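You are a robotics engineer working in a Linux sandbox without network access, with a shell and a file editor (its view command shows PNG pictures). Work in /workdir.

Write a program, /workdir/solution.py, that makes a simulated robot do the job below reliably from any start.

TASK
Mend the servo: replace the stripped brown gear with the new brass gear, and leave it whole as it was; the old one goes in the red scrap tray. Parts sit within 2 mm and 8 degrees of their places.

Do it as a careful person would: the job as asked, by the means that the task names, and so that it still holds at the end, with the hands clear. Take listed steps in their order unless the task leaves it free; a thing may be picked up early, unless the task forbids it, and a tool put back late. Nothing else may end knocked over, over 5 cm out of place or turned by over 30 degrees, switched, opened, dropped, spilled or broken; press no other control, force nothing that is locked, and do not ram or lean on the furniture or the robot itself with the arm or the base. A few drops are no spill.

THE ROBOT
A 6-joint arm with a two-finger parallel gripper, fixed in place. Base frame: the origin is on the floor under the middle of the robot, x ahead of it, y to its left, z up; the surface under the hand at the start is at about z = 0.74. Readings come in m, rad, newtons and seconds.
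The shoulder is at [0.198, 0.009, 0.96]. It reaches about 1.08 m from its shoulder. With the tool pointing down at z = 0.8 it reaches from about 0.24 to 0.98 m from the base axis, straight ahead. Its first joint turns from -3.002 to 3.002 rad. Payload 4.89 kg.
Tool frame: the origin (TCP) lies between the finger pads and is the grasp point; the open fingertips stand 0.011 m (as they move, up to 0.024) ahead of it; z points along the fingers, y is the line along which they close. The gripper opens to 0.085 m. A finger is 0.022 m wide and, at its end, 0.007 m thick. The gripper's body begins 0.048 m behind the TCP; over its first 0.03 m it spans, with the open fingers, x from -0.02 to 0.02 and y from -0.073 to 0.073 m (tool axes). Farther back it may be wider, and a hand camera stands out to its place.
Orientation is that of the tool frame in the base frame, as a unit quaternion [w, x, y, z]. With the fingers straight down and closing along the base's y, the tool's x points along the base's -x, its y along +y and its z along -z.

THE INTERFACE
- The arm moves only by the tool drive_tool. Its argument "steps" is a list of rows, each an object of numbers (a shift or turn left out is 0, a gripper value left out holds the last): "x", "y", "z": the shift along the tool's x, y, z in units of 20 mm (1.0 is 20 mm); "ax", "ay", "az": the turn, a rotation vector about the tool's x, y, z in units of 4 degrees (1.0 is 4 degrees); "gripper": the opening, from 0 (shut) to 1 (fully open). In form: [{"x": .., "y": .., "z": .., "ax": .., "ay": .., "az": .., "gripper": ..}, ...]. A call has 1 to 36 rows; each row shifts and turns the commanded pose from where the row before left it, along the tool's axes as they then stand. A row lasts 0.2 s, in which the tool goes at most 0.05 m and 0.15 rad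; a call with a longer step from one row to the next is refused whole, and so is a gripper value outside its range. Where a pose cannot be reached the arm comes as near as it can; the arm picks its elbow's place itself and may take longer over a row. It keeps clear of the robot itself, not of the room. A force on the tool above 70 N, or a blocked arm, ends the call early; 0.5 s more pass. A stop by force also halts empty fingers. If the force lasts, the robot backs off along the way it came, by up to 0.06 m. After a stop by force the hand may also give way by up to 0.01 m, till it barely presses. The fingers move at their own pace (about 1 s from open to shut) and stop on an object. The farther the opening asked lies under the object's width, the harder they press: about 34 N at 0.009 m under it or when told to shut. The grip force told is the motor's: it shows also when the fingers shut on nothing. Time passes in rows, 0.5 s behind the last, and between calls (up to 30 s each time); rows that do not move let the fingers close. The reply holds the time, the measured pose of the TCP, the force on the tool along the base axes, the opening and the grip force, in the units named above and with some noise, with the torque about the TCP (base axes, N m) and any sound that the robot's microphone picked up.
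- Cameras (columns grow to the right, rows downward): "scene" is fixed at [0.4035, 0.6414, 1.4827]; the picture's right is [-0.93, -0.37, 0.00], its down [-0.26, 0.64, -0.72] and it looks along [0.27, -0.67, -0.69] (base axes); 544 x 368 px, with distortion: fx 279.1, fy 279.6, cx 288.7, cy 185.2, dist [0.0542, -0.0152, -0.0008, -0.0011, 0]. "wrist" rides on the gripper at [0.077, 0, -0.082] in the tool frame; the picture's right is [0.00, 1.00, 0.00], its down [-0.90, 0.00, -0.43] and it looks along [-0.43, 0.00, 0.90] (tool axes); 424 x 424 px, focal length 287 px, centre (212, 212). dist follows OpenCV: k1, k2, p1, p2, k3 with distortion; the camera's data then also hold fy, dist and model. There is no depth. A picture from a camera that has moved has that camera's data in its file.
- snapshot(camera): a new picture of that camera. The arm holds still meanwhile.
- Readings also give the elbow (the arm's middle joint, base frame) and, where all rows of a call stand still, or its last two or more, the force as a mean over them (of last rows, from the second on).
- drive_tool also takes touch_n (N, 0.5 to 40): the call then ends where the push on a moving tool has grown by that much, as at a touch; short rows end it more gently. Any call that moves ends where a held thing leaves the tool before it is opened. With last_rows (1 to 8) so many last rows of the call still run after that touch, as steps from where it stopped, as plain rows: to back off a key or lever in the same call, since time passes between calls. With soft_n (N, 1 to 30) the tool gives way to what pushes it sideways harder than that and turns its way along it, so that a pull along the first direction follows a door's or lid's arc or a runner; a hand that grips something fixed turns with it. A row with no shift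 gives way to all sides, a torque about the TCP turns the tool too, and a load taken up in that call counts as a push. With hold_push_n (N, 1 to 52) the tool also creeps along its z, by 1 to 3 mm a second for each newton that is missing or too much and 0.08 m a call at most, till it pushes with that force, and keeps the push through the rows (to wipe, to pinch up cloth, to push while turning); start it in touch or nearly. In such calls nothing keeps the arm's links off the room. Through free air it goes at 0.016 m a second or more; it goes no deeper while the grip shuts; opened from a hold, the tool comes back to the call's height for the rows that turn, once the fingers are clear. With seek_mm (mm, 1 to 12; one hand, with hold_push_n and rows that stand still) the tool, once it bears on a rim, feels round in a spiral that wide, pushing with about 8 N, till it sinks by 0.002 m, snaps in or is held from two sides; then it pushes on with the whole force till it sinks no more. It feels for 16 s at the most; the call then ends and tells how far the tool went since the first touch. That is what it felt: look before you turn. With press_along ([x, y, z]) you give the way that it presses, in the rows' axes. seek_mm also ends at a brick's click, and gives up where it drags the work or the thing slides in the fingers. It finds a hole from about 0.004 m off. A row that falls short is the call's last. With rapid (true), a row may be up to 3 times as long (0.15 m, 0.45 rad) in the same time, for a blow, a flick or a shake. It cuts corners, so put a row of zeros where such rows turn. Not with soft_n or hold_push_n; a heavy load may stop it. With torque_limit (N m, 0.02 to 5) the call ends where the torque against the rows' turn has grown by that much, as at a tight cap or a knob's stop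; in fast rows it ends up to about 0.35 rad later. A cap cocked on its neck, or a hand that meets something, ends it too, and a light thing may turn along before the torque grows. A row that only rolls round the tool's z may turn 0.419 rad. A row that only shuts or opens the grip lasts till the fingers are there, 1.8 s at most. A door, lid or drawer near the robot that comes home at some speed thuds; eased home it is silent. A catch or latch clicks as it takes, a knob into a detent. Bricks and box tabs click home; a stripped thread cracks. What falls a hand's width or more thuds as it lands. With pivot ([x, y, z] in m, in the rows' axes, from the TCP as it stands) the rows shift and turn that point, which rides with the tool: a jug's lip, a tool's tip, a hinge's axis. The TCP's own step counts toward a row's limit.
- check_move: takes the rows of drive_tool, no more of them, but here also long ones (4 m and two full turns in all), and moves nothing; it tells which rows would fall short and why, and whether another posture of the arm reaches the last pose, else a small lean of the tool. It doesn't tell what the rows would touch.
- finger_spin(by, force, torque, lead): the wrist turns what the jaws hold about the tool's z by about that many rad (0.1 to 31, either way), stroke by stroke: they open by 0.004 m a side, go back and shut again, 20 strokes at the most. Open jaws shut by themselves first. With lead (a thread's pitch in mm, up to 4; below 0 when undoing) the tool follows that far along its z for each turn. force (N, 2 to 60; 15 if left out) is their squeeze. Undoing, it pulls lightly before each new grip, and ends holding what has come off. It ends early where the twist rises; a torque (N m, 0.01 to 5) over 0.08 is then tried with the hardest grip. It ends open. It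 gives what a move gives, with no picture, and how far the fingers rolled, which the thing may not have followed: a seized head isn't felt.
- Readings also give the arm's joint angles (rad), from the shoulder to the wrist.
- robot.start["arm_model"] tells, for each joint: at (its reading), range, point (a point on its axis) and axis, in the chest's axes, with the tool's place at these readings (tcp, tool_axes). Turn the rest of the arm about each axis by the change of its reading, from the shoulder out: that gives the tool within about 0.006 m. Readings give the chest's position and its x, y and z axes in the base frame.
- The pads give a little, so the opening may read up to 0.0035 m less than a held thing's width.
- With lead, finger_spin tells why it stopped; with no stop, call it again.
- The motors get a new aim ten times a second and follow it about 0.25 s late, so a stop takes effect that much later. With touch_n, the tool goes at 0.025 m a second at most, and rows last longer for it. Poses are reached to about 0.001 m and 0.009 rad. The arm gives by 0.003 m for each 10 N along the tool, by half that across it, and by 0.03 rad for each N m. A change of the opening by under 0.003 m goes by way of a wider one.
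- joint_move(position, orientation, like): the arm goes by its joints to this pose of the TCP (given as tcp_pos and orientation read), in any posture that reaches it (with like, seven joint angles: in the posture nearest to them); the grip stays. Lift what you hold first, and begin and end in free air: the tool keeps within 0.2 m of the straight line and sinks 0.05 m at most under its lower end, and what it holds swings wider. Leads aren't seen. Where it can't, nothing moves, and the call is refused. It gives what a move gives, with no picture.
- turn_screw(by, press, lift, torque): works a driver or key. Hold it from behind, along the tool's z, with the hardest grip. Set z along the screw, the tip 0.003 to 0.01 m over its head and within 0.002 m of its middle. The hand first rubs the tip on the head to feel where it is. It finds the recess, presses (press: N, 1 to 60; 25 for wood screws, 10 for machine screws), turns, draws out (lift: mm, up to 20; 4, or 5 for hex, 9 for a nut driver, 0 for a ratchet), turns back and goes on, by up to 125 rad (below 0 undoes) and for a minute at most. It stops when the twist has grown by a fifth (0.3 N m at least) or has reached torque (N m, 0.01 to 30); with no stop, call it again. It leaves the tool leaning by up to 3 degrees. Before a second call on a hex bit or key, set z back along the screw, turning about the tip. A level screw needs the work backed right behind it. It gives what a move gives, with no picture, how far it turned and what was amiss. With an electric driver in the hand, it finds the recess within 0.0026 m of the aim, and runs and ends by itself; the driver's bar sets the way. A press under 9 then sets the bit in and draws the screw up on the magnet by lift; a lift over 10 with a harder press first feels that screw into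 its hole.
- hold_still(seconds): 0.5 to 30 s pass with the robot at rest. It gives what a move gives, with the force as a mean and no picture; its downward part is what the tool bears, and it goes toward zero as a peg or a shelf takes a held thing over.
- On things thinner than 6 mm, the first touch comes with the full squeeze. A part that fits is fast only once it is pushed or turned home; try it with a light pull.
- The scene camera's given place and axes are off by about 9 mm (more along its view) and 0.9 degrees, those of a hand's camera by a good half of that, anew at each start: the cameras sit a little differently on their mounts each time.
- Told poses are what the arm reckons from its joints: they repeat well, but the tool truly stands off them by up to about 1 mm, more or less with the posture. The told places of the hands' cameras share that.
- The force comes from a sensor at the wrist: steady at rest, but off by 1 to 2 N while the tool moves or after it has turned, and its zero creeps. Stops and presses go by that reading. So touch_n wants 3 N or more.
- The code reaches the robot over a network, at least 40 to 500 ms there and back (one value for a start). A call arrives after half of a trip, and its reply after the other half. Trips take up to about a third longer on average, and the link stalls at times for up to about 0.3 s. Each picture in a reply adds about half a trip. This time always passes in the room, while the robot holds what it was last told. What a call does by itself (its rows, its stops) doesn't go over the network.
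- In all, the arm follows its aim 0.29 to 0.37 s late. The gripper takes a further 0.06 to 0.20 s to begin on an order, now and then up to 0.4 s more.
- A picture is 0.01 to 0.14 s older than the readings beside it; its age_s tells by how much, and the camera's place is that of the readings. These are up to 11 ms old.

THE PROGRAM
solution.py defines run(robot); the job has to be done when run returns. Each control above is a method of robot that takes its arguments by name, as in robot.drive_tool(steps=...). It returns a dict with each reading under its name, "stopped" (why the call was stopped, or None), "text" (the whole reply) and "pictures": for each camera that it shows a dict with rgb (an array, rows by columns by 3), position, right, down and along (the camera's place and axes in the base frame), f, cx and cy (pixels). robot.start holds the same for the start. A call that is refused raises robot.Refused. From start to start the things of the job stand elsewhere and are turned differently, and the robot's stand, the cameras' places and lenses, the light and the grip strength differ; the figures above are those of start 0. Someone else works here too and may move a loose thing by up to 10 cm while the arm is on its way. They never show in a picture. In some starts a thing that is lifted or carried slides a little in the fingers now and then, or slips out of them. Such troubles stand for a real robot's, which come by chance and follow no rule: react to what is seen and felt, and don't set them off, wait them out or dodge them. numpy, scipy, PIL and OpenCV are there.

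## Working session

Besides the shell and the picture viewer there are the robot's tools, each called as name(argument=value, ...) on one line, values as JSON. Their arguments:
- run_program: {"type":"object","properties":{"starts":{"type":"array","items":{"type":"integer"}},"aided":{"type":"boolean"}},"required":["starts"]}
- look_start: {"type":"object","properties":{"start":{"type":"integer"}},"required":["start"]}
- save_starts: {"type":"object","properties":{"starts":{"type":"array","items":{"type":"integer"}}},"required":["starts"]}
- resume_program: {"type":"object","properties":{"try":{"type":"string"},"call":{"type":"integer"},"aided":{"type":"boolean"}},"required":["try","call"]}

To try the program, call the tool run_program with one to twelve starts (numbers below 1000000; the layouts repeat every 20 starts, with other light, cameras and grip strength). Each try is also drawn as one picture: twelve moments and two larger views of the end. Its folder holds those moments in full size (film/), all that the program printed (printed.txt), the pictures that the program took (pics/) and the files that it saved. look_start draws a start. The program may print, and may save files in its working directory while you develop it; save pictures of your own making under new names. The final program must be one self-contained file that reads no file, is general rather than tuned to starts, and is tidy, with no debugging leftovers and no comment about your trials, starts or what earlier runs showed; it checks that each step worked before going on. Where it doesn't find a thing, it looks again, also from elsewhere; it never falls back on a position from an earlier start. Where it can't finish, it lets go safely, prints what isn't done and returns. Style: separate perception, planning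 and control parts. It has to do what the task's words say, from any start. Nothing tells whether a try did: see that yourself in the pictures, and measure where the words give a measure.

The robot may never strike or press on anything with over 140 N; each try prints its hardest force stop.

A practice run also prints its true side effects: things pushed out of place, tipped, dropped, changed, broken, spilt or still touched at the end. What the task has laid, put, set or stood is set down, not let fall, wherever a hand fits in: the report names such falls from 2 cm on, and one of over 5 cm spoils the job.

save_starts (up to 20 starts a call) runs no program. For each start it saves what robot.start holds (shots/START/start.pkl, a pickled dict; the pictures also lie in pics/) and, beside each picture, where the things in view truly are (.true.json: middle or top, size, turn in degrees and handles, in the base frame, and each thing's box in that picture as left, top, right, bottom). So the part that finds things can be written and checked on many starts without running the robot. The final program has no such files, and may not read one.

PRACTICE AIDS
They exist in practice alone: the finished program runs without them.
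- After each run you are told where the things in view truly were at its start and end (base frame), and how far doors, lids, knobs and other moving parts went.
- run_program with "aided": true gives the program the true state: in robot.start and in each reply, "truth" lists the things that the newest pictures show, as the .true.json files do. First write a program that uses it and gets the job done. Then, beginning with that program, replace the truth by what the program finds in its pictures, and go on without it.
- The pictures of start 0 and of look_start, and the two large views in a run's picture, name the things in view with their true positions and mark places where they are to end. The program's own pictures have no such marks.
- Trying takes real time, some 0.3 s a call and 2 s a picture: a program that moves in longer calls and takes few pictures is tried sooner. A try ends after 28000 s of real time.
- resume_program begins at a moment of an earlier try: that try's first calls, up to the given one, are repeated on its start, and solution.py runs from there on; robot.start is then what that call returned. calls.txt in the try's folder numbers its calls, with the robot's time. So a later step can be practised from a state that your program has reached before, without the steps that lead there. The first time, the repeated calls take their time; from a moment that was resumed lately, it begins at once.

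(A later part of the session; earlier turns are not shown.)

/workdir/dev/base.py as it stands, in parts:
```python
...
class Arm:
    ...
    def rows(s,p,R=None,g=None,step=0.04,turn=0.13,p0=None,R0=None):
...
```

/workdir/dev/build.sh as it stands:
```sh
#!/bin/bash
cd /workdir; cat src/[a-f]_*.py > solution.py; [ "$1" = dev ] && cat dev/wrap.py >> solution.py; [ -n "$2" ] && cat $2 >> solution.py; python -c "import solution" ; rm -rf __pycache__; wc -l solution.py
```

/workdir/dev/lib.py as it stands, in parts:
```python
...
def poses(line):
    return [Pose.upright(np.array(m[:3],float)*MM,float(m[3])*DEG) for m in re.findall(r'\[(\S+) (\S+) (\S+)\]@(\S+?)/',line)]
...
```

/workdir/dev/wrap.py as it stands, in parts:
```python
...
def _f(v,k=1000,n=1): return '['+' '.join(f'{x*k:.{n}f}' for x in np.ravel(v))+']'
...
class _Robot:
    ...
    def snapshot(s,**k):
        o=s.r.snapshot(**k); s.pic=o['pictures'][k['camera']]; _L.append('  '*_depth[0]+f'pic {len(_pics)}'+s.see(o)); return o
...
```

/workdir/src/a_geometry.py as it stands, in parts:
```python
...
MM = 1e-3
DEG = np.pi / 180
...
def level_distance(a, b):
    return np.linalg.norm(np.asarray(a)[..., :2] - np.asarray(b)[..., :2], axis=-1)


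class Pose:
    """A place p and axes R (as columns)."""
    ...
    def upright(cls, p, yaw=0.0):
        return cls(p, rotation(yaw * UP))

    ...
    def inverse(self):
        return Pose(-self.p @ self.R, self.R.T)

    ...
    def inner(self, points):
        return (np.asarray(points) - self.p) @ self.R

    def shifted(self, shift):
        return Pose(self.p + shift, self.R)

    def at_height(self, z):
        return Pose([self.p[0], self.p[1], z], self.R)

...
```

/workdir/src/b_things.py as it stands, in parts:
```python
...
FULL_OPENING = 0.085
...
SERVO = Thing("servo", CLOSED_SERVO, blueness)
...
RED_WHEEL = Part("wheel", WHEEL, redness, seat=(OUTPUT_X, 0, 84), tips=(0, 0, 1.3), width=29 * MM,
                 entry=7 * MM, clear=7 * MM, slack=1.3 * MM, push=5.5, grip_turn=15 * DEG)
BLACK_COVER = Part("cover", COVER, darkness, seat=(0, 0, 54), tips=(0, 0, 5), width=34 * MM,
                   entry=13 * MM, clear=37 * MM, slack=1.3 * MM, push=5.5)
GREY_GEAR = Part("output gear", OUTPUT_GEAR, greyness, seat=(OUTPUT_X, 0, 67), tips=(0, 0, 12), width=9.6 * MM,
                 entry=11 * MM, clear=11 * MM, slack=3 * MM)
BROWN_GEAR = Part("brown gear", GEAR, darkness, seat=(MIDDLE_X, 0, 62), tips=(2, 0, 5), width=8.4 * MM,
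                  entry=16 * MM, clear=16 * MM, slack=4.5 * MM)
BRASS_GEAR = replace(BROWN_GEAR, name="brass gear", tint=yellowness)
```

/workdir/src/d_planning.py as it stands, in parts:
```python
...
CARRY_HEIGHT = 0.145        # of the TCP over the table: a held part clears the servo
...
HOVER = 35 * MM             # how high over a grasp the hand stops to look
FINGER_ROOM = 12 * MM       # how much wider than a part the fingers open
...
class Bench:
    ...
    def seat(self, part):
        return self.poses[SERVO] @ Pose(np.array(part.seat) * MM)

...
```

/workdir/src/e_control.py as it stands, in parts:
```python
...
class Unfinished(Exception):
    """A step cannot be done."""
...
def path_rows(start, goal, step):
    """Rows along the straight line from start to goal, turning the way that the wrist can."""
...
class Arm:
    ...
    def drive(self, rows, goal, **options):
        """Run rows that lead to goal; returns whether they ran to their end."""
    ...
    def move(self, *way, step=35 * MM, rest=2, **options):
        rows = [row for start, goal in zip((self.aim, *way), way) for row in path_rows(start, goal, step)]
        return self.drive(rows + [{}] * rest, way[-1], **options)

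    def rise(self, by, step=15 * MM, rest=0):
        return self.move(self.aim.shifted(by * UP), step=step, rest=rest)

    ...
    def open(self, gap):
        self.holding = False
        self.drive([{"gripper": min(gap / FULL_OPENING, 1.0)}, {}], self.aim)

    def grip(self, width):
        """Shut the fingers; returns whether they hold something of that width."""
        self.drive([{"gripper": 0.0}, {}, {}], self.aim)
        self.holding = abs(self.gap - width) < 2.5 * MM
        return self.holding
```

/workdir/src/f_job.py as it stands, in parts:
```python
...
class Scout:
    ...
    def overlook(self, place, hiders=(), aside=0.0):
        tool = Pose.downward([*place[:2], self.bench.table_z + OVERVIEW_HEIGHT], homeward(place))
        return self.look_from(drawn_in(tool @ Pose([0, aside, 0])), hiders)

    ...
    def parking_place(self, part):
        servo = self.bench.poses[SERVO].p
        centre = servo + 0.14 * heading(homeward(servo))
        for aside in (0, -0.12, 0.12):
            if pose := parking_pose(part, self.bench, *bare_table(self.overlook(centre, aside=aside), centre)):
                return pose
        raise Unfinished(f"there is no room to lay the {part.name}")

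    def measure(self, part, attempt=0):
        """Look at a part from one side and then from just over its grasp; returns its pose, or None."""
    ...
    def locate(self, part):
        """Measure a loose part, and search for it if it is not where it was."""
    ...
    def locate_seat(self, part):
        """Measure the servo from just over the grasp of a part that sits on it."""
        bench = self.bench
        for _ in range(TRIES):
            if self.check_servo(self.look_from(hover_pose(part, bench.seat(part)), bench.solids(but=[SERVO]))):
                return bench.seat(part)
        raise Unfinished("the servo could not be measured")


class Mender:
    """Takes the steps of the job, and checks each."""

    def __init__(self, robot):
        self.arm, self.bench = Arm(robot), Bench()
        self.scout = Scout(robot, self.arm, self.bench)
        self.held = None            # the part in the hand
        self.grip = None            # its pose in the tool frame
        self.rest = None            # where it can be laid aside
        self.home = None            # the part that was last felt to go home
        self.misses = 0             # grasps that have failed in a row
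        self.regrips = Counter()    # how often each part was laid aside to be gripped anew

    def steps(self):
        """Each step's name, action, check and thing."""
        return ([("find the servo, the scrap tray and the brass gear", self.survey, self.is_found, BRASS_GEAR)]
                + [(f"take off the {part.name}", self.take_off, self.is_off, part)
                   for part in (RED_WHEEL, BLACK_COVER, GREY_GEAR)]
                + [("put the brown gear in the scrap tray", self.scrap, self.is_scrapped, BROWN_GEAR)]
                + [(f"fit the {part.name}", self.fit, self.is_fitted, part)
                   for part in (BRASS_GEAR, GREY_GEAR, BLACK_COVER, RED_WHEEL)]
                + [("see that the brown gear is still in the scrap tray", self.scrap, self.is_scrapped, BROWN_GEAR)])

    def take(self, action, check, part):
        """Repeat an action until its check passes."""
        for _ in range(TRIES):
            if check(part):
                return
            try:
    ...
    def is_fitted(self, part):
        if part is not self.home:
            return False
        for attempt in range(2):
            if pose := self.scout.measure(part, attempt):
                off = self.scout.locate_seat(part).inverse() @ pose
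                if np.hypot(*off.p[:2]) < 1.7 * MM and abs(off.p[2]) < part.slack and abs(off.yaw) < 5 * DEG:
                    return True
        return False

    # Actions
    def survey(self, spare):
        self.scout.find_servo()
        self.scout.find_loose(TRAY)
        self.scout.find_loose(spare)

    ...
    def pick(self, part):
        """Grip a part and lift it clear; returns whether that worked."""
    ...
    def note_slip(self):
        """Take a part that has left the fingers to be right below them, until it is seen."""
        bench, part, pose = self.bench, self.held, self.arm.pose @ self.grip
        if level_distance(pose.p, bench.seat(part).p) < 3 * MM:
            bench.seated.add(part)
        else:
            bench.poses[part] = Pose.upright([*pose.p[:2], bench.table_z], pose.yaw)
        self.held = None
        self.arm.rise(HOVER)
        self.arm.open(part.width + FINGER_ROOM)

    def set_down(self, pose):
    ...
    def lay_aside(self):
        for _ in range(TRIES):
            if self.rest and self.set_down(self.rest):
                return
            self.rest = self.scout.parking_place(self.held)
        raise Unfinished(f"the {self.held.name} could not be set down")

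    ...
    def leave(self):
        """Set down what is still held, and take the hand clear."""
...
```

```bash
cd /workdir && python - <<'E'
import glob,cv2,numpy as np
fs=sorted(glob.glob('runs/038_start821231/pics/*wrist.png'))[25:]
ims=[]
for f in fs:
    im=cv2.imread(f); cv2.putText(im,f.split('/')[-1][:3],(2,14),0,0.5,(0,255,0),1); ims.append(im)
while len(ims)%12: ims.append(ims[0]*0)
for k in range(0,len(ims),12):
    cv2.imwrite(f'/tmp/f{k}.png',np.vstack([np.hstack(ims[i:i+4]) for i in range(k,k+12,4)]))
E
```

```text
(no output)
```

View /tmp/f0.png

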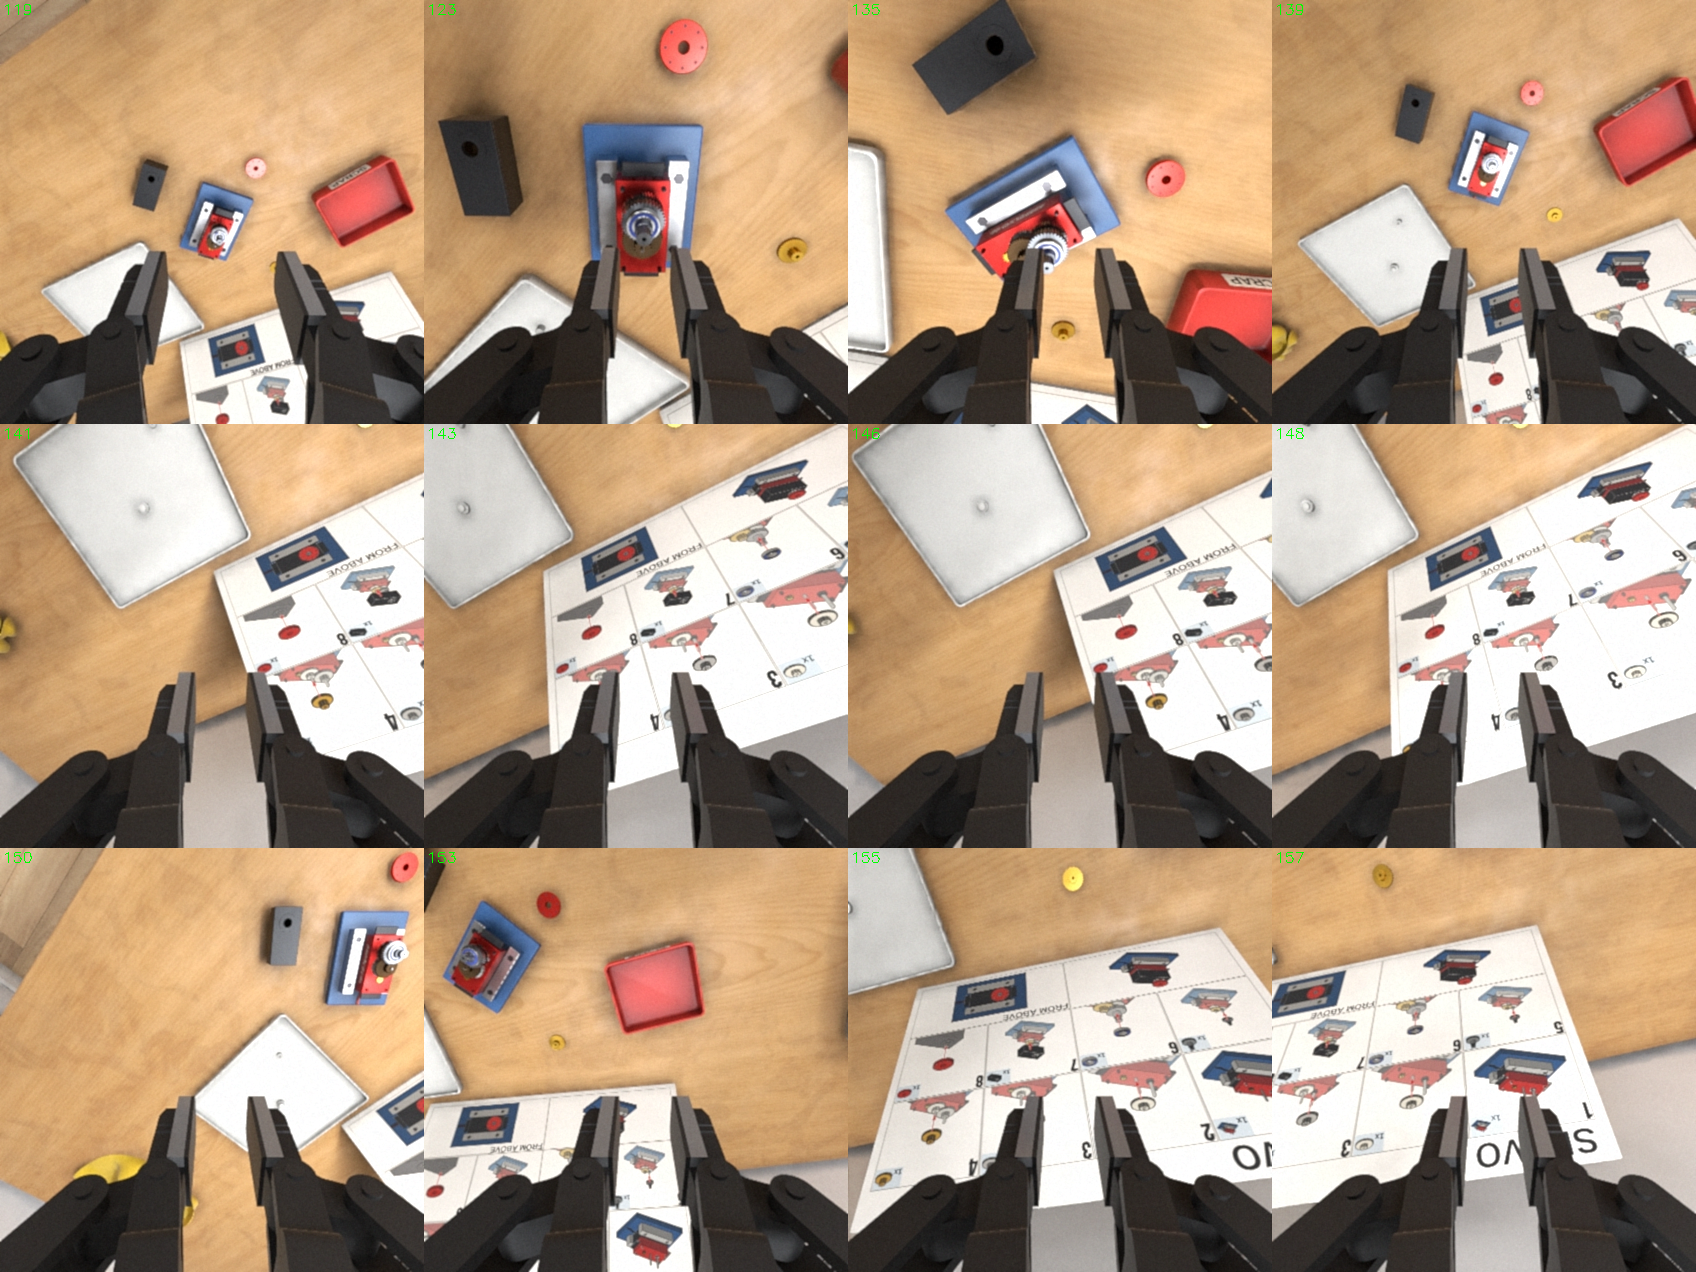

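```bash
cd /workdir && python - <<'E'
import cv2,numpy as np
d='runs/038_start821231/pics/'
L=[('119',218,235,40),('123',220,225,60),('135',195,245,60),('139',220,165,45),('150',385,110,39),('153',50,110,45)]
ims=[]
for n,x,y,r in L:
    im=cv2.imread(d+n+'_wrist.png')[y-r:y+r,x-r:x+r]
    im=cv2.resize(im,(480,480),interpolation=cv2.INTER_CUBIC); cv2.putText(im,n,(2,20),0,0.7,(0,255,0),2); ims.append(im)
cv2.imwrite('/tmp/z.png',np.vstack([np.hstack(ims[:3]),np.hstack(ims[3:])]))
E
cat dev/wrap.py; ls dev src; for n in 123 135 139; do cat runs/038_start821231/pics/${n}_wrist.json | tr -d '\n '; echo; done
```

```text
# ---- development logging (not part of the final program) ----
import pickle as _pk, sys as _sys, traceback as _tb, time as _time
Pose.tilt=property(lambda s: np.arccos(np.clip(s.R[2,2],-1,1)))
_L=[]; _notes=[]; _T={}
def _f(v,k=1000,n=1): return '['+' '.join(f'{x*k:.{n}f}' for x in np.ravel(v))+']'
def _s(v):
    if isinstance(v,Pose): return f'{_f(v.p,n=2)}@{v.yaw/DEG:.1f}/{min(v.tilt,np.pi-v.tilt)/DEG:.1f}'
    if isinstance(v,Thing): return v.name
    if isinstance(v,Shape): return ([k for k,x in globals().items() if x is v]+['shape'])[0]
    if isinstance(v,View): return f'view{getattr(v,"n","")}'
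    if isinstance(v,(list,tuple)): return '('+', '.join(map(_s,v[:6]))+')'
    if isinstance(v,np.ndarray): return _f(v,1,3) if v.size<13 else 'array'
    if isinstance(v,float): return f'{v:.4f}'
    return str(v) if isinstance(v,(int,str,type(None),np.bool_)) else getattr(v,'__name__','.')
_depth=[0]
def _trace(owner,name,enter=False):
    g=globals() if owner is None else None
    fn=g.get(name) if g else getattr(owner,name,None)
    if fn is None: return
    def w(*a,**k):
        head=f"{name}({', '.join(_s(x) for x in a[0 if g else 1:])})"
        if enter: _L.append('  '*_depth[0]+'> '+head)
        _depth[0]+=1
        try: r=fn(*a,**k)
        except Exception as e:
            _L.append('  '*_depth[0]+f'! {head} {e!r}')
            if name in _STEPS: _notes.append(f'{head} {e!r}')
            raise
        finally: _depth[0]-=1
        _L.append('  '*_depth[0]+f'= {head} -> {_s(r)}')
        if name in _WATCH and (r is None or r is False or r is np.False_): _notes.append(f"{name}({_s(a[1]) if len(a)>1 and isinstance(a[1],Thing) else ''})")
        if name=='is_fitted' and not r and a[1] in a[0].bench.seated: _notes.append('UNFIT '+a[1].name)
        if name=='is_scrapped' and not r and a[1] not in a[0].bench.seated: _notes.append('UNSCRAPPED')
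        return r
    if g: g[name]=w
    else: setattr(owner,name,w)
_STEPS=('survey','take_off','scrap','fit','is_off','is_scrapped','is_fitted')
_WATCH=('pick','insert','sight_seat','measure','check_servo','check_tray','feel_height','lower','press','set_down')
for _n in('recognise','calibrate','parking_pose','sightings','held_pose'): _trace(None,_n)
for _n in('press','lower','grip','seek'): _trace(Arm,_n)
_trim=Arm.trim
def _trim2(self,*a):
    n=len(_L); e=self.pose.p-self.aim.p; _trim(self,*a); _L.append('  '*_depth[0]+f'= trim {_f(e)} -> {_f(self.pose.p-self.aim.p)} in {len(_L)-n}')
Arm.trim=_trim2
for _c in(Scout,Mender):
    for _n in list(vars(_c)):
        if _n[0]!='_' and _n not in('look','look_from','overlook','steps','carry_to','take','look_past_part') and callable(vars(_c)[_n]): _trace(_c,_n,True)
_refine=refine
def refine(views,*a,**k):
    r=_refine(views,*a,**k)
    if len(views)>1: _L.append('  '*_depth[0]+f'= refine {_s(views)} {_s(a[0])} {_s(a[1])} -> {_s(r)}')
    return r
_look=Scout.look; _pics=[]
def _look2(self,*a,**k):
    v=_look(self,*a,**k); v.n=len(_pics)
    who=[f.name for f in _tb.extract_stack() if f.name not in('w','_look2','look_from','<genexpr>','<listcomp>')][-1]
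    p=dict(self.robot.pic); p.update(gap=self.arm.gap,mount=(self.mount.p,self.mount.R),tag=who,truth=list(_T.values()),table_z=self.bench.table_z); _pics.append(p)
    return v
Scout.look=_look2
class _Robot:
    def __init__(s,r): s.r=r; s.Refused=r.Refused; s.start={k:v for k,v in r.start.items() if k!='truth'}; s.see(r.start); s.gap=1
    def see(s,o):
        out=''
        for t in o.pop('truth',None) or []:
            if 'centre' not in t: continue
            b=_T.get(t['name']); _T[t['name']]=t
            if b and (np.abs(np.subtract(b['centre'],t['centre'])).max()>0.0015 or abs(b.get('tilt',0)-t.get('tilt',0))>1): out+=f" |{t['name'].split()[1]} {_f(t['centre'],n=0)}@{t.get('yaw')}/{t.get('tilt')}"
        return out
    def snapshot(s,**k):
        o=s.r.snapshot(**k); s.pic=o['pictures'][k['camera']]; _L.append('  '*_depth[0]+f'pic {len(_pics)}'+s.see(o)); return o
    def __getattr__(s,name):
        def call(**k):
            o=getattr(s.r,name)(**k)
            if 'tcp_pos' not in o: _L.append(f'{name} {o.get("text")}'); return o
            R=Rotation.from_quat(np.roll(o['orientation'],-1)).as_matrix()
            st=(o['stopped'] or '').replace('the force on the tool changed by as much as was asked','TOUCH').split('; the commanded')[0]
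            if st and 'TOUCH' not in st: _notes.append('SANK' if 'it sank' in st else st[:120])
            F=o.get('mean force',o['ft_force'])
            if np.linalg.norm(F)>14: _notes.append(f"F{_f(F,1,0)}@{o['clock']}")
            _L.append('  '*_depth[0]+f"{o['clock']} n{len(k.get('steps',[]))}{'t' if 'touch_n' in k else ''} {_f(o['tcp_pos'])}@{Pose(R=R).yaw/DEG:.1f}/{180-Pose(R=R).tilt/DEG:.1f} F{_f(F,1)} g{o['finger_gap']*1000:.1f} {st} {o.get('heard') or ''}"+s.see(o))
            return o
        return call
_run=run
def run(robot):
    t=_time.process_time()
    try: _run(_Robot(robot))
    except Exception: _L.append(_tb.format_exc()); _notes.append(_tb.format_exc()[-500:])
    open('log.txt','w').write('\n'.join(_L)+'\n'); _pk.dump([{k:v for k,v in p.items() if k!='rgb'} for p in _pics],open('pics.pkl','wb'))
    if _T:
        def P(n): t=[t for t in _T.values() if n in t['name']][0]; return Pose.upright([*t['centre'][:2],t['foot_top_z'][0]],t['yaw']*DEG),t['tilt']
        S=P('vice')[0]; bad=[]
        try:
            for n,seat in (('wheel',RED_WHEEL.seat),('cover',BLACK_COVER.seat),('output',GREY_GEAR.seat),('brass',BRASS_GEAR.seat),('bearing',(-16,0,73)),('first',(1,0,54)),('second',(-16,0,58))):
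                p,tilt=P(n); o=S.inverse()@p
                if np.linalg.norm(o.p/MM-seat)>1.9 or tilt>2 or (n in('wheel','cover') and abs(o.yaw)>4*DEG): bad.append(f'{n}{_f(o.p-np.array(seat)*MM)}@{o.yaw/DEG:.0f}/{tilt}')
            if level_distance(P('brown')[0].p,P('red scrap')[0].p)>.04: bad.append('brown')
        except IndexError: bad.append('?')
        print('TRUTH', bad or 'ok',end='; ')
    print(f'{len(_pics)} pics cpu {_time.process_time()-t:.0f};','; '.join(_notes)[:700])
dev:
base.py
build.sh
cal.pkl
cal.py
calls.py
collect.py
cov.py
ed.py
exp.py
final_v1.py
final_v2.py
finds.py
held.py
last_dev.py
lib.py
m_scene0.png
m_scene10.png
m_wrist0.png
mont.py
scores.py
sheet.py
show.py
stats.py
t1.py
t2.py
t3.py
t4.py
t5.py
v.png
v2.png
vis.py
wrap.py

src:
a_geometry.py
b_things.py
c_perception.py
d_planning.py
e_control.py
f_job.py
{"position":[0.4705,-0.2136,0.9593],"right":[0.7355,0.6775,-0.0032],"down":[0.612,-0.6622,0.4325],"along":[0.2909,-0.32,-0.9016],"f":286.8,"cx":212.0,"cy":212.0,"age_s":0.047}
{"position":[0.4219,-0.2818,0.966],"right":[-0.214,0.9768,0.0031],"down":[0.8802,0.1915,0.4342],"along":[0.4235,0.0957,-0.9009],"f":286.8,"cx":212.0,"cy":212.0,"age_s":0.025}
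{"position":[0.429,-0.2288,1.1611],"right":[0.4718,0.8817,0.0039],"down":[0.7935,-0.4265,0.4341],"along":[0.3845,-0.2017,-0.9009],"f":286.8,"cx":212.0,"cy":212.0,"age_s":0.037}
```

View /tmp/z.png

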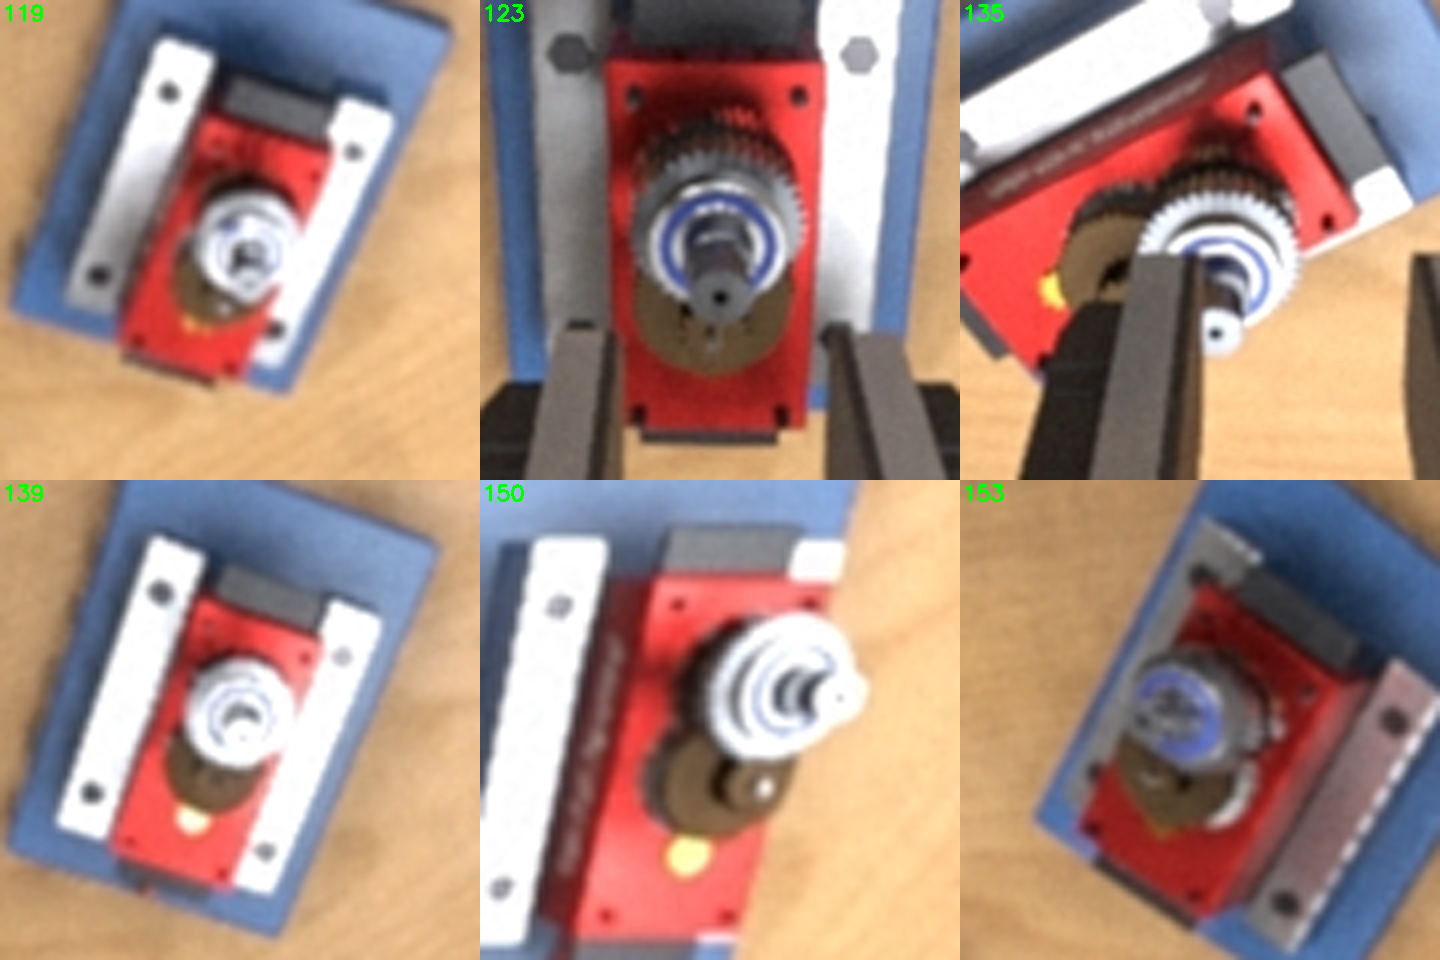

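```bash
cd /workdir && cp solution.py dev/final_v3.py && cat > solution.py <<'E'
def run(robot):
    s=robot.start
    print({k:s.get(k) for k in ('clock','tcp_pos','finger_gap','stopped','heard','ft_force')})
    o=robot.snapshot(camera='wrist')
    for t in o.get('truth') or []:
        if 'centre' in t and any(n in t['name'] for n in ('gear','bearing','vice')): print(t['name'],t['centre'],t.get('foot_top_z'),t.get('yaw'),t.get('tilt'))
E
```

```text
(no output)
```

resume_program(try="038_start821231", call=105, aided=true)

```text
start 821231: the program ran to its end; ended at 189 s after 1 calls; force stops 0; side effects: none; picture: runs/039_start821231/film.png
truly, at the start (base frame, m): servo in its vice middle [0.534, -0.283, 0.779], turned -48.0 degrees; new brass gear middle [0.665, -0.228, 0.746], turned 177.0 degrees; grey output gear middle [0.523, -0.271, 0.819], turned -48.0 degrees; black gear cover middle [0.534, -0.283, 0.808], turned -48.0 degrees; red servo wheel middle [0.523, -0.271, 0.829], turned -48.0 degrees; scrap tray top [0.603, -0.067, 0.744], turned -84.0 degrees; red scrap tray middle [0.603, -0.067, 0.755], turned -84.0 degrees; servo leaflet middle [0.85, -0.268, 0.873], turned -93.0 degrees
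truly, at the end (base frame, m): servo in its vice middle [0.534, -0.283, 0.779], turned -48.0 degrees; silver second gear middle [0.523, -0.271, 0.803], turned -48.0 degrees; new brass gear middle [0.665, -0.228, 0.746], turned 177.0 degrees; grey output gear middle [0.523, -0.271, 0.819], turned -43.0 degrees; ball bearing middle [0.523, -0.271, 0.816], turned -43.0 degrees; black gear cover middle [0.429, -0.337, 0.754], turned -48.0 degrees; red servo wheel middle [0.48, -0.187, 0.745], turned -48.0 degrees; stripped brown gear middle [0.534, -0.284, 0.808], turned -48.0 degrees; scrap tray top [0.603, -0.067, 0.744], turned -84.0 degrees; red scrap tray middle [0.603, -0.067, 0.755], turned -84.0 degrees; white servo tray middle [0.615, -0.515, 0.749], turned -90.0 degrees; servo leaflet middle [0.85, -0.268, 0.873], turned -93.0 degrees
{'clock': 188.4, 'tcp_pos': [0.5227, -0.2707, 0.885], 'finger_gap': 0.0096, 'stopped': None, 'heard': None, 'ft_force': [0.5, -0.4, -1.0]}
servo in its vice [0.534, -0.283, 0.779] [0.74, 0.818] -48.0 0
white first gear [0.534, -0.284, 0.798] [0.794, 0.802] -48.0 0
silver second gear [0.523, -0.271, 0.803] [0.798, 0.807] -48.0 0
new brass gear [0.665, -0.228, 0.746] [0.74, 0.752] 177.0 0
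grey output gear [0.523, -0.271, 0.858] [0.845, 0.87] -48.0 3
ball bearing [0.523, -0.271, 0.854] [0.851, 0.857] -48.0 2
black gear cover [0.429, -0.337, 0.754] [0.74, 0.768] -48.0 0
stripped brown gear [0.534, -0.284, 0.808] [0.802, 0.814] -48.0 0
```

resume_program(try="038_start821231", call=106, aided=true)

```text
start 821231: the program ran to its end; ended at 190 s after 1 calls; force stops 0; side effects: none; picture: runs/040_start821231/film.png
truly, at the start (base frame, m): servo in its vice middle [0.534, -0.283, 0.779], turned -48.0 degrees; new brass gear middle [0.665, -0.228, 0.746], turned 177.0 degrees; grey output gear middle [0.523, -0.271, 0.819], turned -48.0 degrees; black gear cover middle [0.534, -0.283, 0.808], turned -48.0 degrees; red servo wheel middle [0.523, -0.271, 0.829], turned -48.0 degrees; scrap tray top [0.603, -0.067, 0.744], turned -84.0 degrees; red scrap tray middle [0.603, -0.067, 0.755], turned -84.0 degrees; servo leaflet middle [0.85, -0.268, 0.873], turned -93.0 degrees
truly, at the end (base frame, m): servo in its vice middle [0.534, -0.283, 0.779], turned -48.0 degrees; silver second gear middle [0.523, -0.271, 0.803], turned -48.0 degrees; new brass gear middle [0.665, -0.228, 0.746], turned 177.0 degrees; grey output gear middle [0.523, -0.271, 0.819], turned -43.0 degrees; ball bearing middle [0.523, -0.271, 0.816], turned -43.0 degrees; black gear cover middle [0.429, -0.337, 0.754], turned -48.0 degrees; red servo wheel middle [0.48, -0.187, 0.745], turned -48.0 degrees; stripped brown gear middle [0.534, -0.284, 0.808], turned -48.0 degrees; scrap tray top [0.603, -0.067, 0.744], turned -84.0 degrees; red scrap tray middle [0.603, -0.067, 0.755], turned -84.0 degrees; white servo tray middle [0.615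, -0.515, 0.749], turned -90.0 degrees; servo leaflet middle [0.85, -0.268, 0.873], turned -93.0 degrees
{'clock': 189.6, 'tcp_pos': [0.4966, -0.2654, 0.8856], 'finger_gap': 0.0, 'stopped': 'stopped in row 3: the held thing left the tool; the commanded pose is now the measured one', 'heard': None, 'ft_force': [-0.6, -0.1, 0.4]}
servo in its vice [0.534, -0.283, 0.779] [0.74, 0.818] -48.0 0
silver second gear [0.523, -0.271, 0.803] [0.798, 0.807] -48.0 0
new brass gear [0.665, -0.228, 0.746] [0.74, 0.752] 177.0 0
grey output gear [0.523, -0.271, 0.819] [0.807, 0.831] -43.0 0
ball bearing [0.523, -0.271, 0.816] [0.813, 0.819] -43.0 0
black gear cover [0.429, -0.337, 0.754] [0.74, 0.768] -48.0 0
stripped brown gear [0.534, -0.284, 0.808] [0.802, 0.814] -48.0 0
```

resume_program(try="038_start821231", call=108, aided=true)

```text
start 821231: the program ran to its end; ended at 193 s after 1 calls; force stops 0; side effects: none; picture: runs/041_start821231/film.png
truly, at the start (base frame, m): servo in its vice middle [0.534, -0.283, 0.779], turned -48.0 degrees; new brass gear middle [0.665, -0.228, 0.746], turned 177.0 degrees; grey output gear middle [0.523, -0.271, 0.819], turned -48.0 degrees; black gear cover middle [0.534, -0.283, 0.808], turned -48.0 degrees; red servo wheel middle [0.523, -0.271, 0.829], turned -48.0 degrees; scrap tray top [0.603, -0.067, 0.744], turned -84.0 degrees; red scrap tray middle [0.603, -0.067, 0.755], turned -84.0 degrees; servo leaflet middle [0.85, -0.268, 0.873], turned -93.0 degrees
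truly, at the end (base frame, m): servo in its vice middle [0.534, -0.283, 0.779], turned -48.0 degrees; silver second gear middle [0.523, -0.271, 0.803], turned -48.0 degrees; new brass gear middle [0.665, -0.228, 0.746], turned 177.0 degrees; grey output gear middle [0.523, -0.271, 0.819], turned -43.0 degrees; ball bearing middle [0.523, -0.271, 0.816], turned -43.0 degrees; black gear cover middle [0.429, -0.337, 0.754], turned -48.0 degrees; red servo wheel middle [0.48, -0.187, 0.745], turned -48.0 degrees; stripped brown gear middle [0.534, -0.284, 0.808], turned -48.0 degrees; scrap tray top [0.603, -0.067, 0.744], turned -84.0 degrees; red scrap tray middle [0.603, -0.067, 0.755], turned -84.0 degrees; white servo tray middle [0.615, -0.515, 0.749], turned -90.0 degrees; servo leaflet middle [0.85, -0.268, 0.873], turned -93.0 degrees
{'clock': 192.5, 'tcp_pos': [0.4971, -0.2654, 0.9204], 'finger_gap': 0.0221, 'stopped': None, 'heard': None, 'ft_force': [0.2, -0.5, -0.8]}
servo in its vice [0.534, -0.283, 0.779] [0.74, 0.818] -48.0 0
silver second gear [0.523, -0.271, 0.803] [0.798, 0.807] -48.0 0
new brass gear [0.665, -0.228, 0.746] [0.74, 0.752] 177.0 0
grey output gear [0.523, -0.271, 0.819] [0.807, 0.831] -43.0 0
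ball bearing [0.523, -0.271, 0.816] [0.813, 0.819] -43.0 0
black gear cover [0.429, -0.337, 0.754] [0.74, 0.768] -48.0 0
stripped brown gear [0.534, -0.284, 0.808] [0.802, 0.814] -48.0 0
```

```bash
cd /workdir && dev/build.sh && ls runs | cut -c1-3 | uniq -c | tr '\n' ' '; echo; for f in runs/*/log.txt; do if grep -q "Slipped" $f; then d=$(dirname $f); echo "$d forced=$(grep -c -i 'drop' $d/solution.py) n=$(grep -c '> note_slip' $f)"; fi; done | awk '{printf "%s; ", $0}'; echo; ls -lt dev /tmp/*.py | head -30
```

```text
1217 solution.py
      1 002       1 003       1 004       1 005       1 006       1 007       6 008       1 009       1 010       1 011       1 012       1 013       3 014       1 015       1 016       1 017      12 018       7 019      12 020      12 021       1 022       1 023       6 024      12 025       4 026      12 027       6 028       5 029      12 030       1 031       1 032       1 033       1 034       1 035      12 037      12 038       1 039       1 040       1 041 
runs/018_start9 forced=0 n=0; runs/019_start2 forced=0 n=1; runs/027_start25001 forced=0 n=1; runs/027_start30006 forced=0 n=1; runs/028_start0 forced=1 n=4; runs/028_start1 forced=1 n=4; runs/028_start18 forced=1 n=4; runs/028_start4 forced=1 n=4; runs/028_start7 forced=1 n=4; runs/028_start9 forced=1 n=4; runs/029_start11 forced=1 n=4; runs/029_start14 forced=1 n=4; runs/029_start2 forced=1 n=4; runs/037_start600005 forced=0 n=1; 
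-rw-r--r-- 1 agent agent  513 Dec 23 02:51 /tmp/m.py
-rw-r--r-- 1 agent agent  408 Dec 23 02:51 /tmp/m2.py
-rw-r--r-- 1 agent agent  567 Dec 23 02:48 /tmp/c1.py
-rw-r--r-- 1 agent agent  571 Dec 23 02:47 /tmp/h2.py
-rw-r--r-- 1 agent agent 1161 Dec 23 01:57 /tmp/x_mv.py
-rw-r--r-- 1 agent agent  613 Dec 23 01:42 /tmp/x_drop.py
-rw-r--r-- 1 agent agent 1471 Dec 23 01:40 /tmp/bore3.py
-rw-r--r-- 1 agent agent 1526 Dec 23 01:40 /tmp/bore2.py
-rw-r--r-- 1 agent agent 1499 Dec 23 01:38 /tmp/bore.py
-rw-r--r-- 1 agent agent 1093 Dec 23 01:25 /tmp/fr.py
-rw-r--r-- 1 agent agent  273 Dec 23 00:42 /tmp/x_off.py
-rw-r--r-- 1 agent agent 1174 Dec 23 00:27 /tmp/x_map.py
-rw-r--r-- 1 agent agent  389 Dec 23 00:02 /tmp/b.py
-rw-r--r-- 1 agent agent  359 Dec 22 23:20 /tmp/x_find.py
-rw-r--r-- 1 agent agent 1594 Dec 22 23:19 /tmp/a.py

dev:
total 15352
-rw-r--r-- 1 agent agent   54889 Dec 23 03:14 final_v3.py
-rw-r--r-- 1 agent agent 2042419 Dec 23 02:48 v.png
-rw-r--r-- 1 agent agent     274 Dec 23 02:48 cal.py
-rw-r--r-- 1 agent agent   54751 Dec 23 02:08 final_v2.py
-rw-r--r-- 1 agent agent    1148 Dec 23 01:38 held.py
-rw-r--r-- 1 agent agent   54389 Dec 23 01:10 final_v1.py
-rw-r--r-- 1 agent agent     458 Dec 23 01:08 sheet.py
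-rw-r--r-- 1 agent agent    6112 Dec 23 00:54 wrap.py
-rw-r--r-- 1 agent agent     376 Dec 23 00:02 calls.py
-rw-r--r-- 1 agent agent    1510 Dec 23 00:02 cov.py
-rw-r--r-- 1 agent agent    2621 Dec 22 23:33 stats.py
-rw-r--r-- 1 agent agent     482 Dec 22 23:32 finds.py
```

```bash
cd /workdir && cat /tmp/x_drop.py; for r in 018_start9 019_start2 027_start25001 027_start30006 037_start600005; do echo == $r; n=$(grep -n "Slipped" runs/$r/log.txt | head -1 | cut -d: -f1); sed -n "$((n-8)),$((n+10))p" runs/$r/log.txt | grep -v '^ *!' | cut -c1-170; done; sed -n '/def note_slip/,$p' runs/029_start2/solution.py | tail -25
```

```text
_rng=np.random.default_rng()
_pick=Mender.pick; _first=set()
def _pick2(self,part):
    seated=part in self.bench.seated
    r=_pick(self,part)
    if r and not seated and part not in _first:
        _first.add(part); arm=self.arm; h=_rng.uniform(0.005,0.04)
        arm.move(arm.aim.shifted(h*UP+6*MM*heading(_rng.uniform(0,6.28))))
        arm.open(part.width+4*MM); arm.rise(0.01); arm.open(0); arm.holding=True
        t=[t for t in _T.values() if part.name.split()[0] in t['name']][0]
        _notes.append(f"DROP {h:.2f} tilt {t['tilt']}")
        arm.rise(0.001)
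    return r
Mender.pick=_pick2
_STEPS=()
== 018_start9
      287.6 n11t [586.7 -344.0 775.9]@94.5/0.2 F[-0.5 -1.0 0.4] g20.8  
    = lower(0.7755) -> True
      289.3 n3 [586.7 -344.0 775.9]@94.5/0.2 F[-0.4 -1.1 0.4] g9.6  
    = grip(0.0096) -> True
    291.0 n5 [586.8 -344.0 789.6]@94.5/0.2 F[-0.9 -0.3 0.3] g9.6   |output [587 -344 761]@-85.0/0 |bearing [587 -344 758]@-85.0/0
  = pick(output gear) -> True
  > sight_seat(output gear)
    292.2 n5 [586.6 -343.7 814.4]@94.5/0.2 F[-0.4 -0.5 1.3] g0.0 stopped in row 3: the held thing left the tool  |output [587 -344 752]@-85.0/0 |bearing [587 -344 748]@-8
293.5 n3 [586.1 -343.5 848.7]@94.5/0.2 F[-0.7 -0.3 0.4] g0.0  
> fit(output gear)
  > pick(output gear)
    295.2 n2 [586.1 -343.5 848.8]@94.5/0.2 F[-0.9 -0.2 0.0] g22.1  
    > reach_for(output gear)
      > measure(output gear, [586.57 -343.33 811.19]@94.5/0.0)
        296.4 n2 [586.1 -343.2 884.3]@94.5/0.3 F[-0.9 0.0 -0.5] g22.1  
        299.7 n13 [586.0 -343.4 884.4]@154.1/0.2 F[-3.4 1.1 -1.1] g22.1  
        pic 33
== 019_start2
      403.0 n11t [541.6 -270.7 775.9]@119.0/0.1 F[-0.6 0.0 0.1] g22.0  
    = lower(0.7763) -> True
      404.7 n3 [541.6 -270.7 776.0]@119.0/0.1 F[-0.8 -0.0 0.2] g9.6  
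    = grip(0.0096) -> True
    406.5 n5 [541.3 -270.6 790.2]@119.0/0.1 F[0.1 -0.2 -0.9] g9.6   |output [542 -271 766]@-61.0/0 |bearing [542 -271 763]@-61.0/0
  = pick(output gear) -> True
  > sight_seat(output gear)
    408.5 n5 [541.3 -270.3 890.4]@119.1/0.3 F[-1.1 0.1 0.4] g0.0 stopped in row 5: the held thing left the tool  |output [547 -268 752]@-60.0/0 |bearing [548 -268 748]@-5
> note_slip()
  409.8 n3 [541.3 -270.1 925.2]@119.0/0.5 F[-1.0 0.1 -0.4] g0.0  
  411.4 n2 [541.3 -270.2 925.1]@119.0/0.3 F[-0.6 -0.1 -0.7] g22.0  
= note_slip() -> None
> is_fitted(output gear)
= is_fitted(output gear) -> False
> fit(output gear)
  > pick(output gear)
    412.5 n2 [541.3 -270.1 925.1]@119.0/0.3 F[-0.5 -0.1 -0.6] g22.0  
== 027_start25001
      352.4 n11t [464.2 -343.0 776.1]@57.9/0.2 F[1.3 0.7 0.7] g21.3  
    = lower(0.7762) -> True
      354.1 n3 [464.2 -343.0 776.1]@57.9/0.3 F[1.2 0.8 1.0] g9.6  
    = grip(0.0096) -> True
    355.9 n5 [464.0 -342.4 790.0]@57.9/0.2 F[0.4 -0.1 0.8] g9.6   |output [464 -342 766]@-122.0/0 |bearing [464 -342 762]@-122.0/0
  = pick(output gear) -> True
  > sight_seat(output gear)
    357.7 n5 [463.7 -342.4 895.3]@57.9/0.2 F[0.1 -0.1 0.3] g0.0  thud |output [470 -346 752]@-122.0/0 |bearing [470 -346 748]@-121.0/0
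> note_slip()
  358.6 n3 [463.6 -342.3 895.1]@57.9/0.3 F[0.3 0.3 0.4] g0.0 stopped in row 1: the held thing left the tool 
  360.3 n2 [463.7 -342.4 895.2]@57.9/0.2 F[-0.1 0.1 0.4] g22.1  
= note_slip() -> None
> is_fitted(output gear)
= is_fitted(output gear) -> False
> fit(output gear)
  > pick(output gear)
    361.6 n2 [463.7 -342.4 895.2]@57.9/0.2 F[-0.1 0.1 0.5] g22.1  
== 027_start30006
    273.6 n4 [631.0 499.9 809.7]@-141.4/0.2 F[-0.0 0.5 -0.3] g20.4  
    275.2 n4 [630.6 499.1 808.8]@-141.4/0.2 F[-0.1 0.4 -0.2] g20.4  
    = trim [-0.0 2.2 0.1] -> [-0.2 0.3 -0.5] in 3
      278.2 n11t [630.7 499.4 773.9]@-141.4/0.2 F[-0.2 0.1 -0.0] g20.4  
    = lower(0.7743) -> True
      280.0 n3 [630.7 499.4 773.9]@-141.4/0.2 F[-0.4 0.1 -0.1] g8.0  
    = grip(0.0084) -> True
    282.5 n7 [630.9 499.4 792.8]@-141.4/0.2 F[-0.5 0.0 -0.3] g0.0 stopped in row 7: the held thing left the tool 
> note_slip()
  283.9 n3 [630.9 499.3 827.4]@-141.4/0.2 F[-0.4 0.0 -0.1] g0.0  
  285.5 n2 [630.9 499.3 827.5]@-141.4/0.2 F[-0.2 -0.1 -0.6] g20.0  
= note_slip() -> None
> is_fitted(brass gear)
= is_fitted(brass gear) -> False
> fit(brass gear)
  > pick(brass gear)
    286.7 n2 [630.9 499.3 827.5]@-141.4/0.2 F[0.0 -0.0 -0.5] g20.0  
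== 037_start600005
      417.0 n11t [470.8 -309.1 768.2]@101.8/0.2 F[-0.2 0.1 0.5] g46.4  
    = lower(0.7683) -> True
      418.8 n3 [470.8 -309.2 768.3]@101.8/0.2 F[-0.4 0.2 0.6] g34.0  
    = grip(0.0340) -> True
    420.8 n6 [470.9 -308.8 784.1]@101.8/0.2 F[-0.4 1.3 -0.1] g34.0   |gear [471 -309 770]@-78.0/0
  = pick(cover) -> True
  > sight_seat(cover)
    422.7 n5 [470.7 -308.8 895.9]@101.8/0.2 F[-0.5 0.6 0.5] g0.0   |gear [464 -313 754]@-76.0/0
> note_slip()
  423.6 n3 [470.7 -308.7 895.7]@101.8/0.1 F[-0.2 0.4 0.3] g0.0 stopped in row 1: the held thing left the tool 
  425.4 n2 [470.7 -308.8 895.8]@101.8/0.2 F[-0.5 0.4 0.2] g46.4  
= note_slip() -> None
> is_fitted(cover)
= is_fitted(cover) -> False
> fit(cover)
  > pick(cover)
    426.6 n2 [470.7 -308.8 895.7]@101.8/0.2 F[-0.5 0.4 0.2] g46.4  
        except IndexError: bad.append('?')
        print('TRUTH', bad or 'ok',end='; ')
    print(f'{len(_pics)} pics cpu {_time.process_time()-t:.0f};','; '.join(_notes)[:700])

_rng=np.random.default_rng()
_pick=Mender.pick; _first=set()
def _shift(b,t): b.poses[t]=b.poses[t].shifted(0.06*heading(_rng.uniform(0,6.28))).turned(_rng.uniform(-15,15)*DEG*UP); _notes.append('MOVE '+t.name)
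def _pick2(self,part):
    b=self.bench; seated=part in b.seated; mode=b.poses[SERVO].p[1]>0
    new=(part,seated) not in _first; _first.add((part,seated))
    if mode and new and seated and part in(RED_WHEEL,GREY_GEAR): _shift(b,SERVO)
    r=_pick(self,part)
    if mode and new and not seated and part in(BRASS_GEAR,BLACK_COVER): _shift(b,SERVO)
    if mode and new and part is BROWN_GEAR: _shift(b,TRAY)
    if r and not mode and seated and new:
        arm=self.arm; away=_rng.random()<0.4
        if away:
            arm.travel(Pose(b.poses[SERVO].p+0.2*heading(homeward(b.poses[SERVO].p)+_rng.uniform(-.5,.5))+0.07*UP,arm.aim.R),b.table_z+CARRY_HEIGHT)
        arm.open(part.width+4*MM); arm.rise(0.03); arm.open(0); arm.holding=True
        t=[t for t in _T.values() if part.name.split()[0] in t['name']][0]
        _notes.append(f"DROP {part.name} {away} tilt {t['tilt']}")
        arm.rise(0.001)
    return r
Mender.pick=_pick2
_STEPS=()
```

```bash
cd /workdir && python - <<'E'
p='src/f_job.py'; s=open(p).read()
def rep(a,b):
    global s
    assert s.count(a)==1,a
    s=s.replace(a,b)
rep('''                return bench.seat(part)
        raise Unfinished("the servo could not be measured")
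''','''                return bench.seat(part)
        raise Unfinished("the servo could not be measured")

    def sees_seated(self, part, aside, above, turn):
        """Whether a part is seen at its seat, and off it by no more than these."""
        for attempt in range(2):
            if pose := self.measure(part, attempt):
                off = self.locate_seat(part).inverse() @ pose
                if np.hypot(*off.p[:2]) < aside and -part.slack < off.p[2] < above and abs(off.yaw) < turn:
                    return True
        return False

    def find_fallen(self, part, last):
        """Look for a part that fell from about the pose last: at its seat, and then on the table.

        One that fell over the servo and shows at neither may hang askew on its seat, and is felt for there.
        """
        bench = self.bench
        over_servo = level_distance(last.p, bench.seat(part).p) < 0.1
        bench.seated.add(part)
        if over_servo and self.sees_seated(part, 3 * MM, part.entry + 3 * MM, 15 * DEG):
            return
        bench.seated.remove(part)
        bench.poses[part] = Pose.upright([*last.p[:2], bench.table_z], last.yaw)
        try:
            self.locate(part)
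        except Unfinished:
            if not over_servo:
                raise
            del bench.poses[part]
            bench.seated.add(part)
''')
rep('''        if part is not self.home:
            return False
        for attempt in range(2):
            if pose := self.scout.measure(part, attempt):
                off = self.scout.locate_seat(part).inverse() @ pose
                if np.hypot(*off.p[:2]) < 1.7 * MM and abs(off.p[2]) < part.slack and abs(off.yaw) < 5 * DEG:
                    return True
        return False
''','''        return part is self.home and self.scout.sees_seated(part, 1.7 * MM, part.slack, 5 * DEG)
''')
rep('''        """Take a part that has left the fingers to be right below them, until it is seen."""
        bench, part, pose = self.bench, self.held, self.arm.pose @ self.grip
        if level_distance(pose.p, bench.seat(part).p) < 3 * MM:
            bench.seated.add(part)
        else:
            bench.poses[part] = Pose.upright([*pose.p[:2], bench.table_z], pose.yaw)
        self.held = None
        self.arm.rise(HOVER)
        self.arm.open(part.width + FINGER_ROOM)
''','''        part, self.held, last = self.held, None, self.arm.pose @ self.grip
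        self.arm.rise(HOVER)
        self.arm.open(part.width + FINGER_ROOM)
        self.scout.find_fallen(part, last)
''')
open(p,'w').write(s)
E
cat > /tmp/x_land.py <<'E'

# landing survey: let each part go as the hand starts sideways, look for it, and go on regardless
_rng=np.random.default_rng()
def _where(name):
    t=[t for t in _T.values() if name in t['name']][0]; v=[t for t in _T.values() if 'vice' in t['name']][0]
    S=Pose.upright([*v['centre'][:2],v['foot_top_z'][0]],v['yaw']*DEG)
    return f"{_f(S.inner(t['centre']),n=0)} foot {t['foot_top_z'][0]*1000-740:.0f} tilt {t['tilt']}"
def _run(robot):
    m=Mender(robot); m.survey(BRASS_GEAR); arm,b=m.arm,m.bench
    for part in (RED_WHEEL,BLACK_COVER,GREY_GEAR,BROWN_GEAR):
        rest=m.rest=m.scout.parking_place(part)
        if not m.pick(part): print('no pick',part.name); break
        arm.move(arm.aim.at_height(b.table_z+CARRY_HEIGHT),step=25*MM,rest=0)
        goal=(rest@m.grip.inverse()).at_height(arm.aim.p[2])
        k=int(_rng.integers(0,4)); rows=[{}]+path_rows(arm.aim,goal,35*MM)[:3]
        rows[k]=dict(rows[k],gripper=(part.width+8*MM)/FULL_OPENING)
        arm.holding=False; arm.drive(rows,goal); arm.aim=arm.pose
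        m.scout.overlook(b.poses[SERVO].p)
        out=f"{part.name} k{k} {_where(part.name.split()[0])}"
        try:
            m.held=None; arm.open(part.width+FINGER_ROOM); n=len(_pics)
            m.scout.find_fallen(part,b.seat(part).shifted((goal.p-b.seat(part).p)*0.3))
            out+=f" => {'seat' if part in b.seated else _f(b.poses[SERVO].inner(b.poses[part].p),n=0)} pics {n}+{len(_pics)-n}"
            if part in b.seated:
                m.rest=rest; ok=m.pick(part) or m.pick(part); out+=f' pick {ok}'
                if ok: m.lay_aside(); out+=' '+_where(part.name.split()[0])[-14:]
                else: b.seated.discard(part)
        except (Unfinished,Slipped) as e: out+=f' !{e!r}'
        print(out)
    m.leave(); _notes.clear()
E
dev/build.sh dev /tmp/x_land.py
```

```text
1365 solution.py
```

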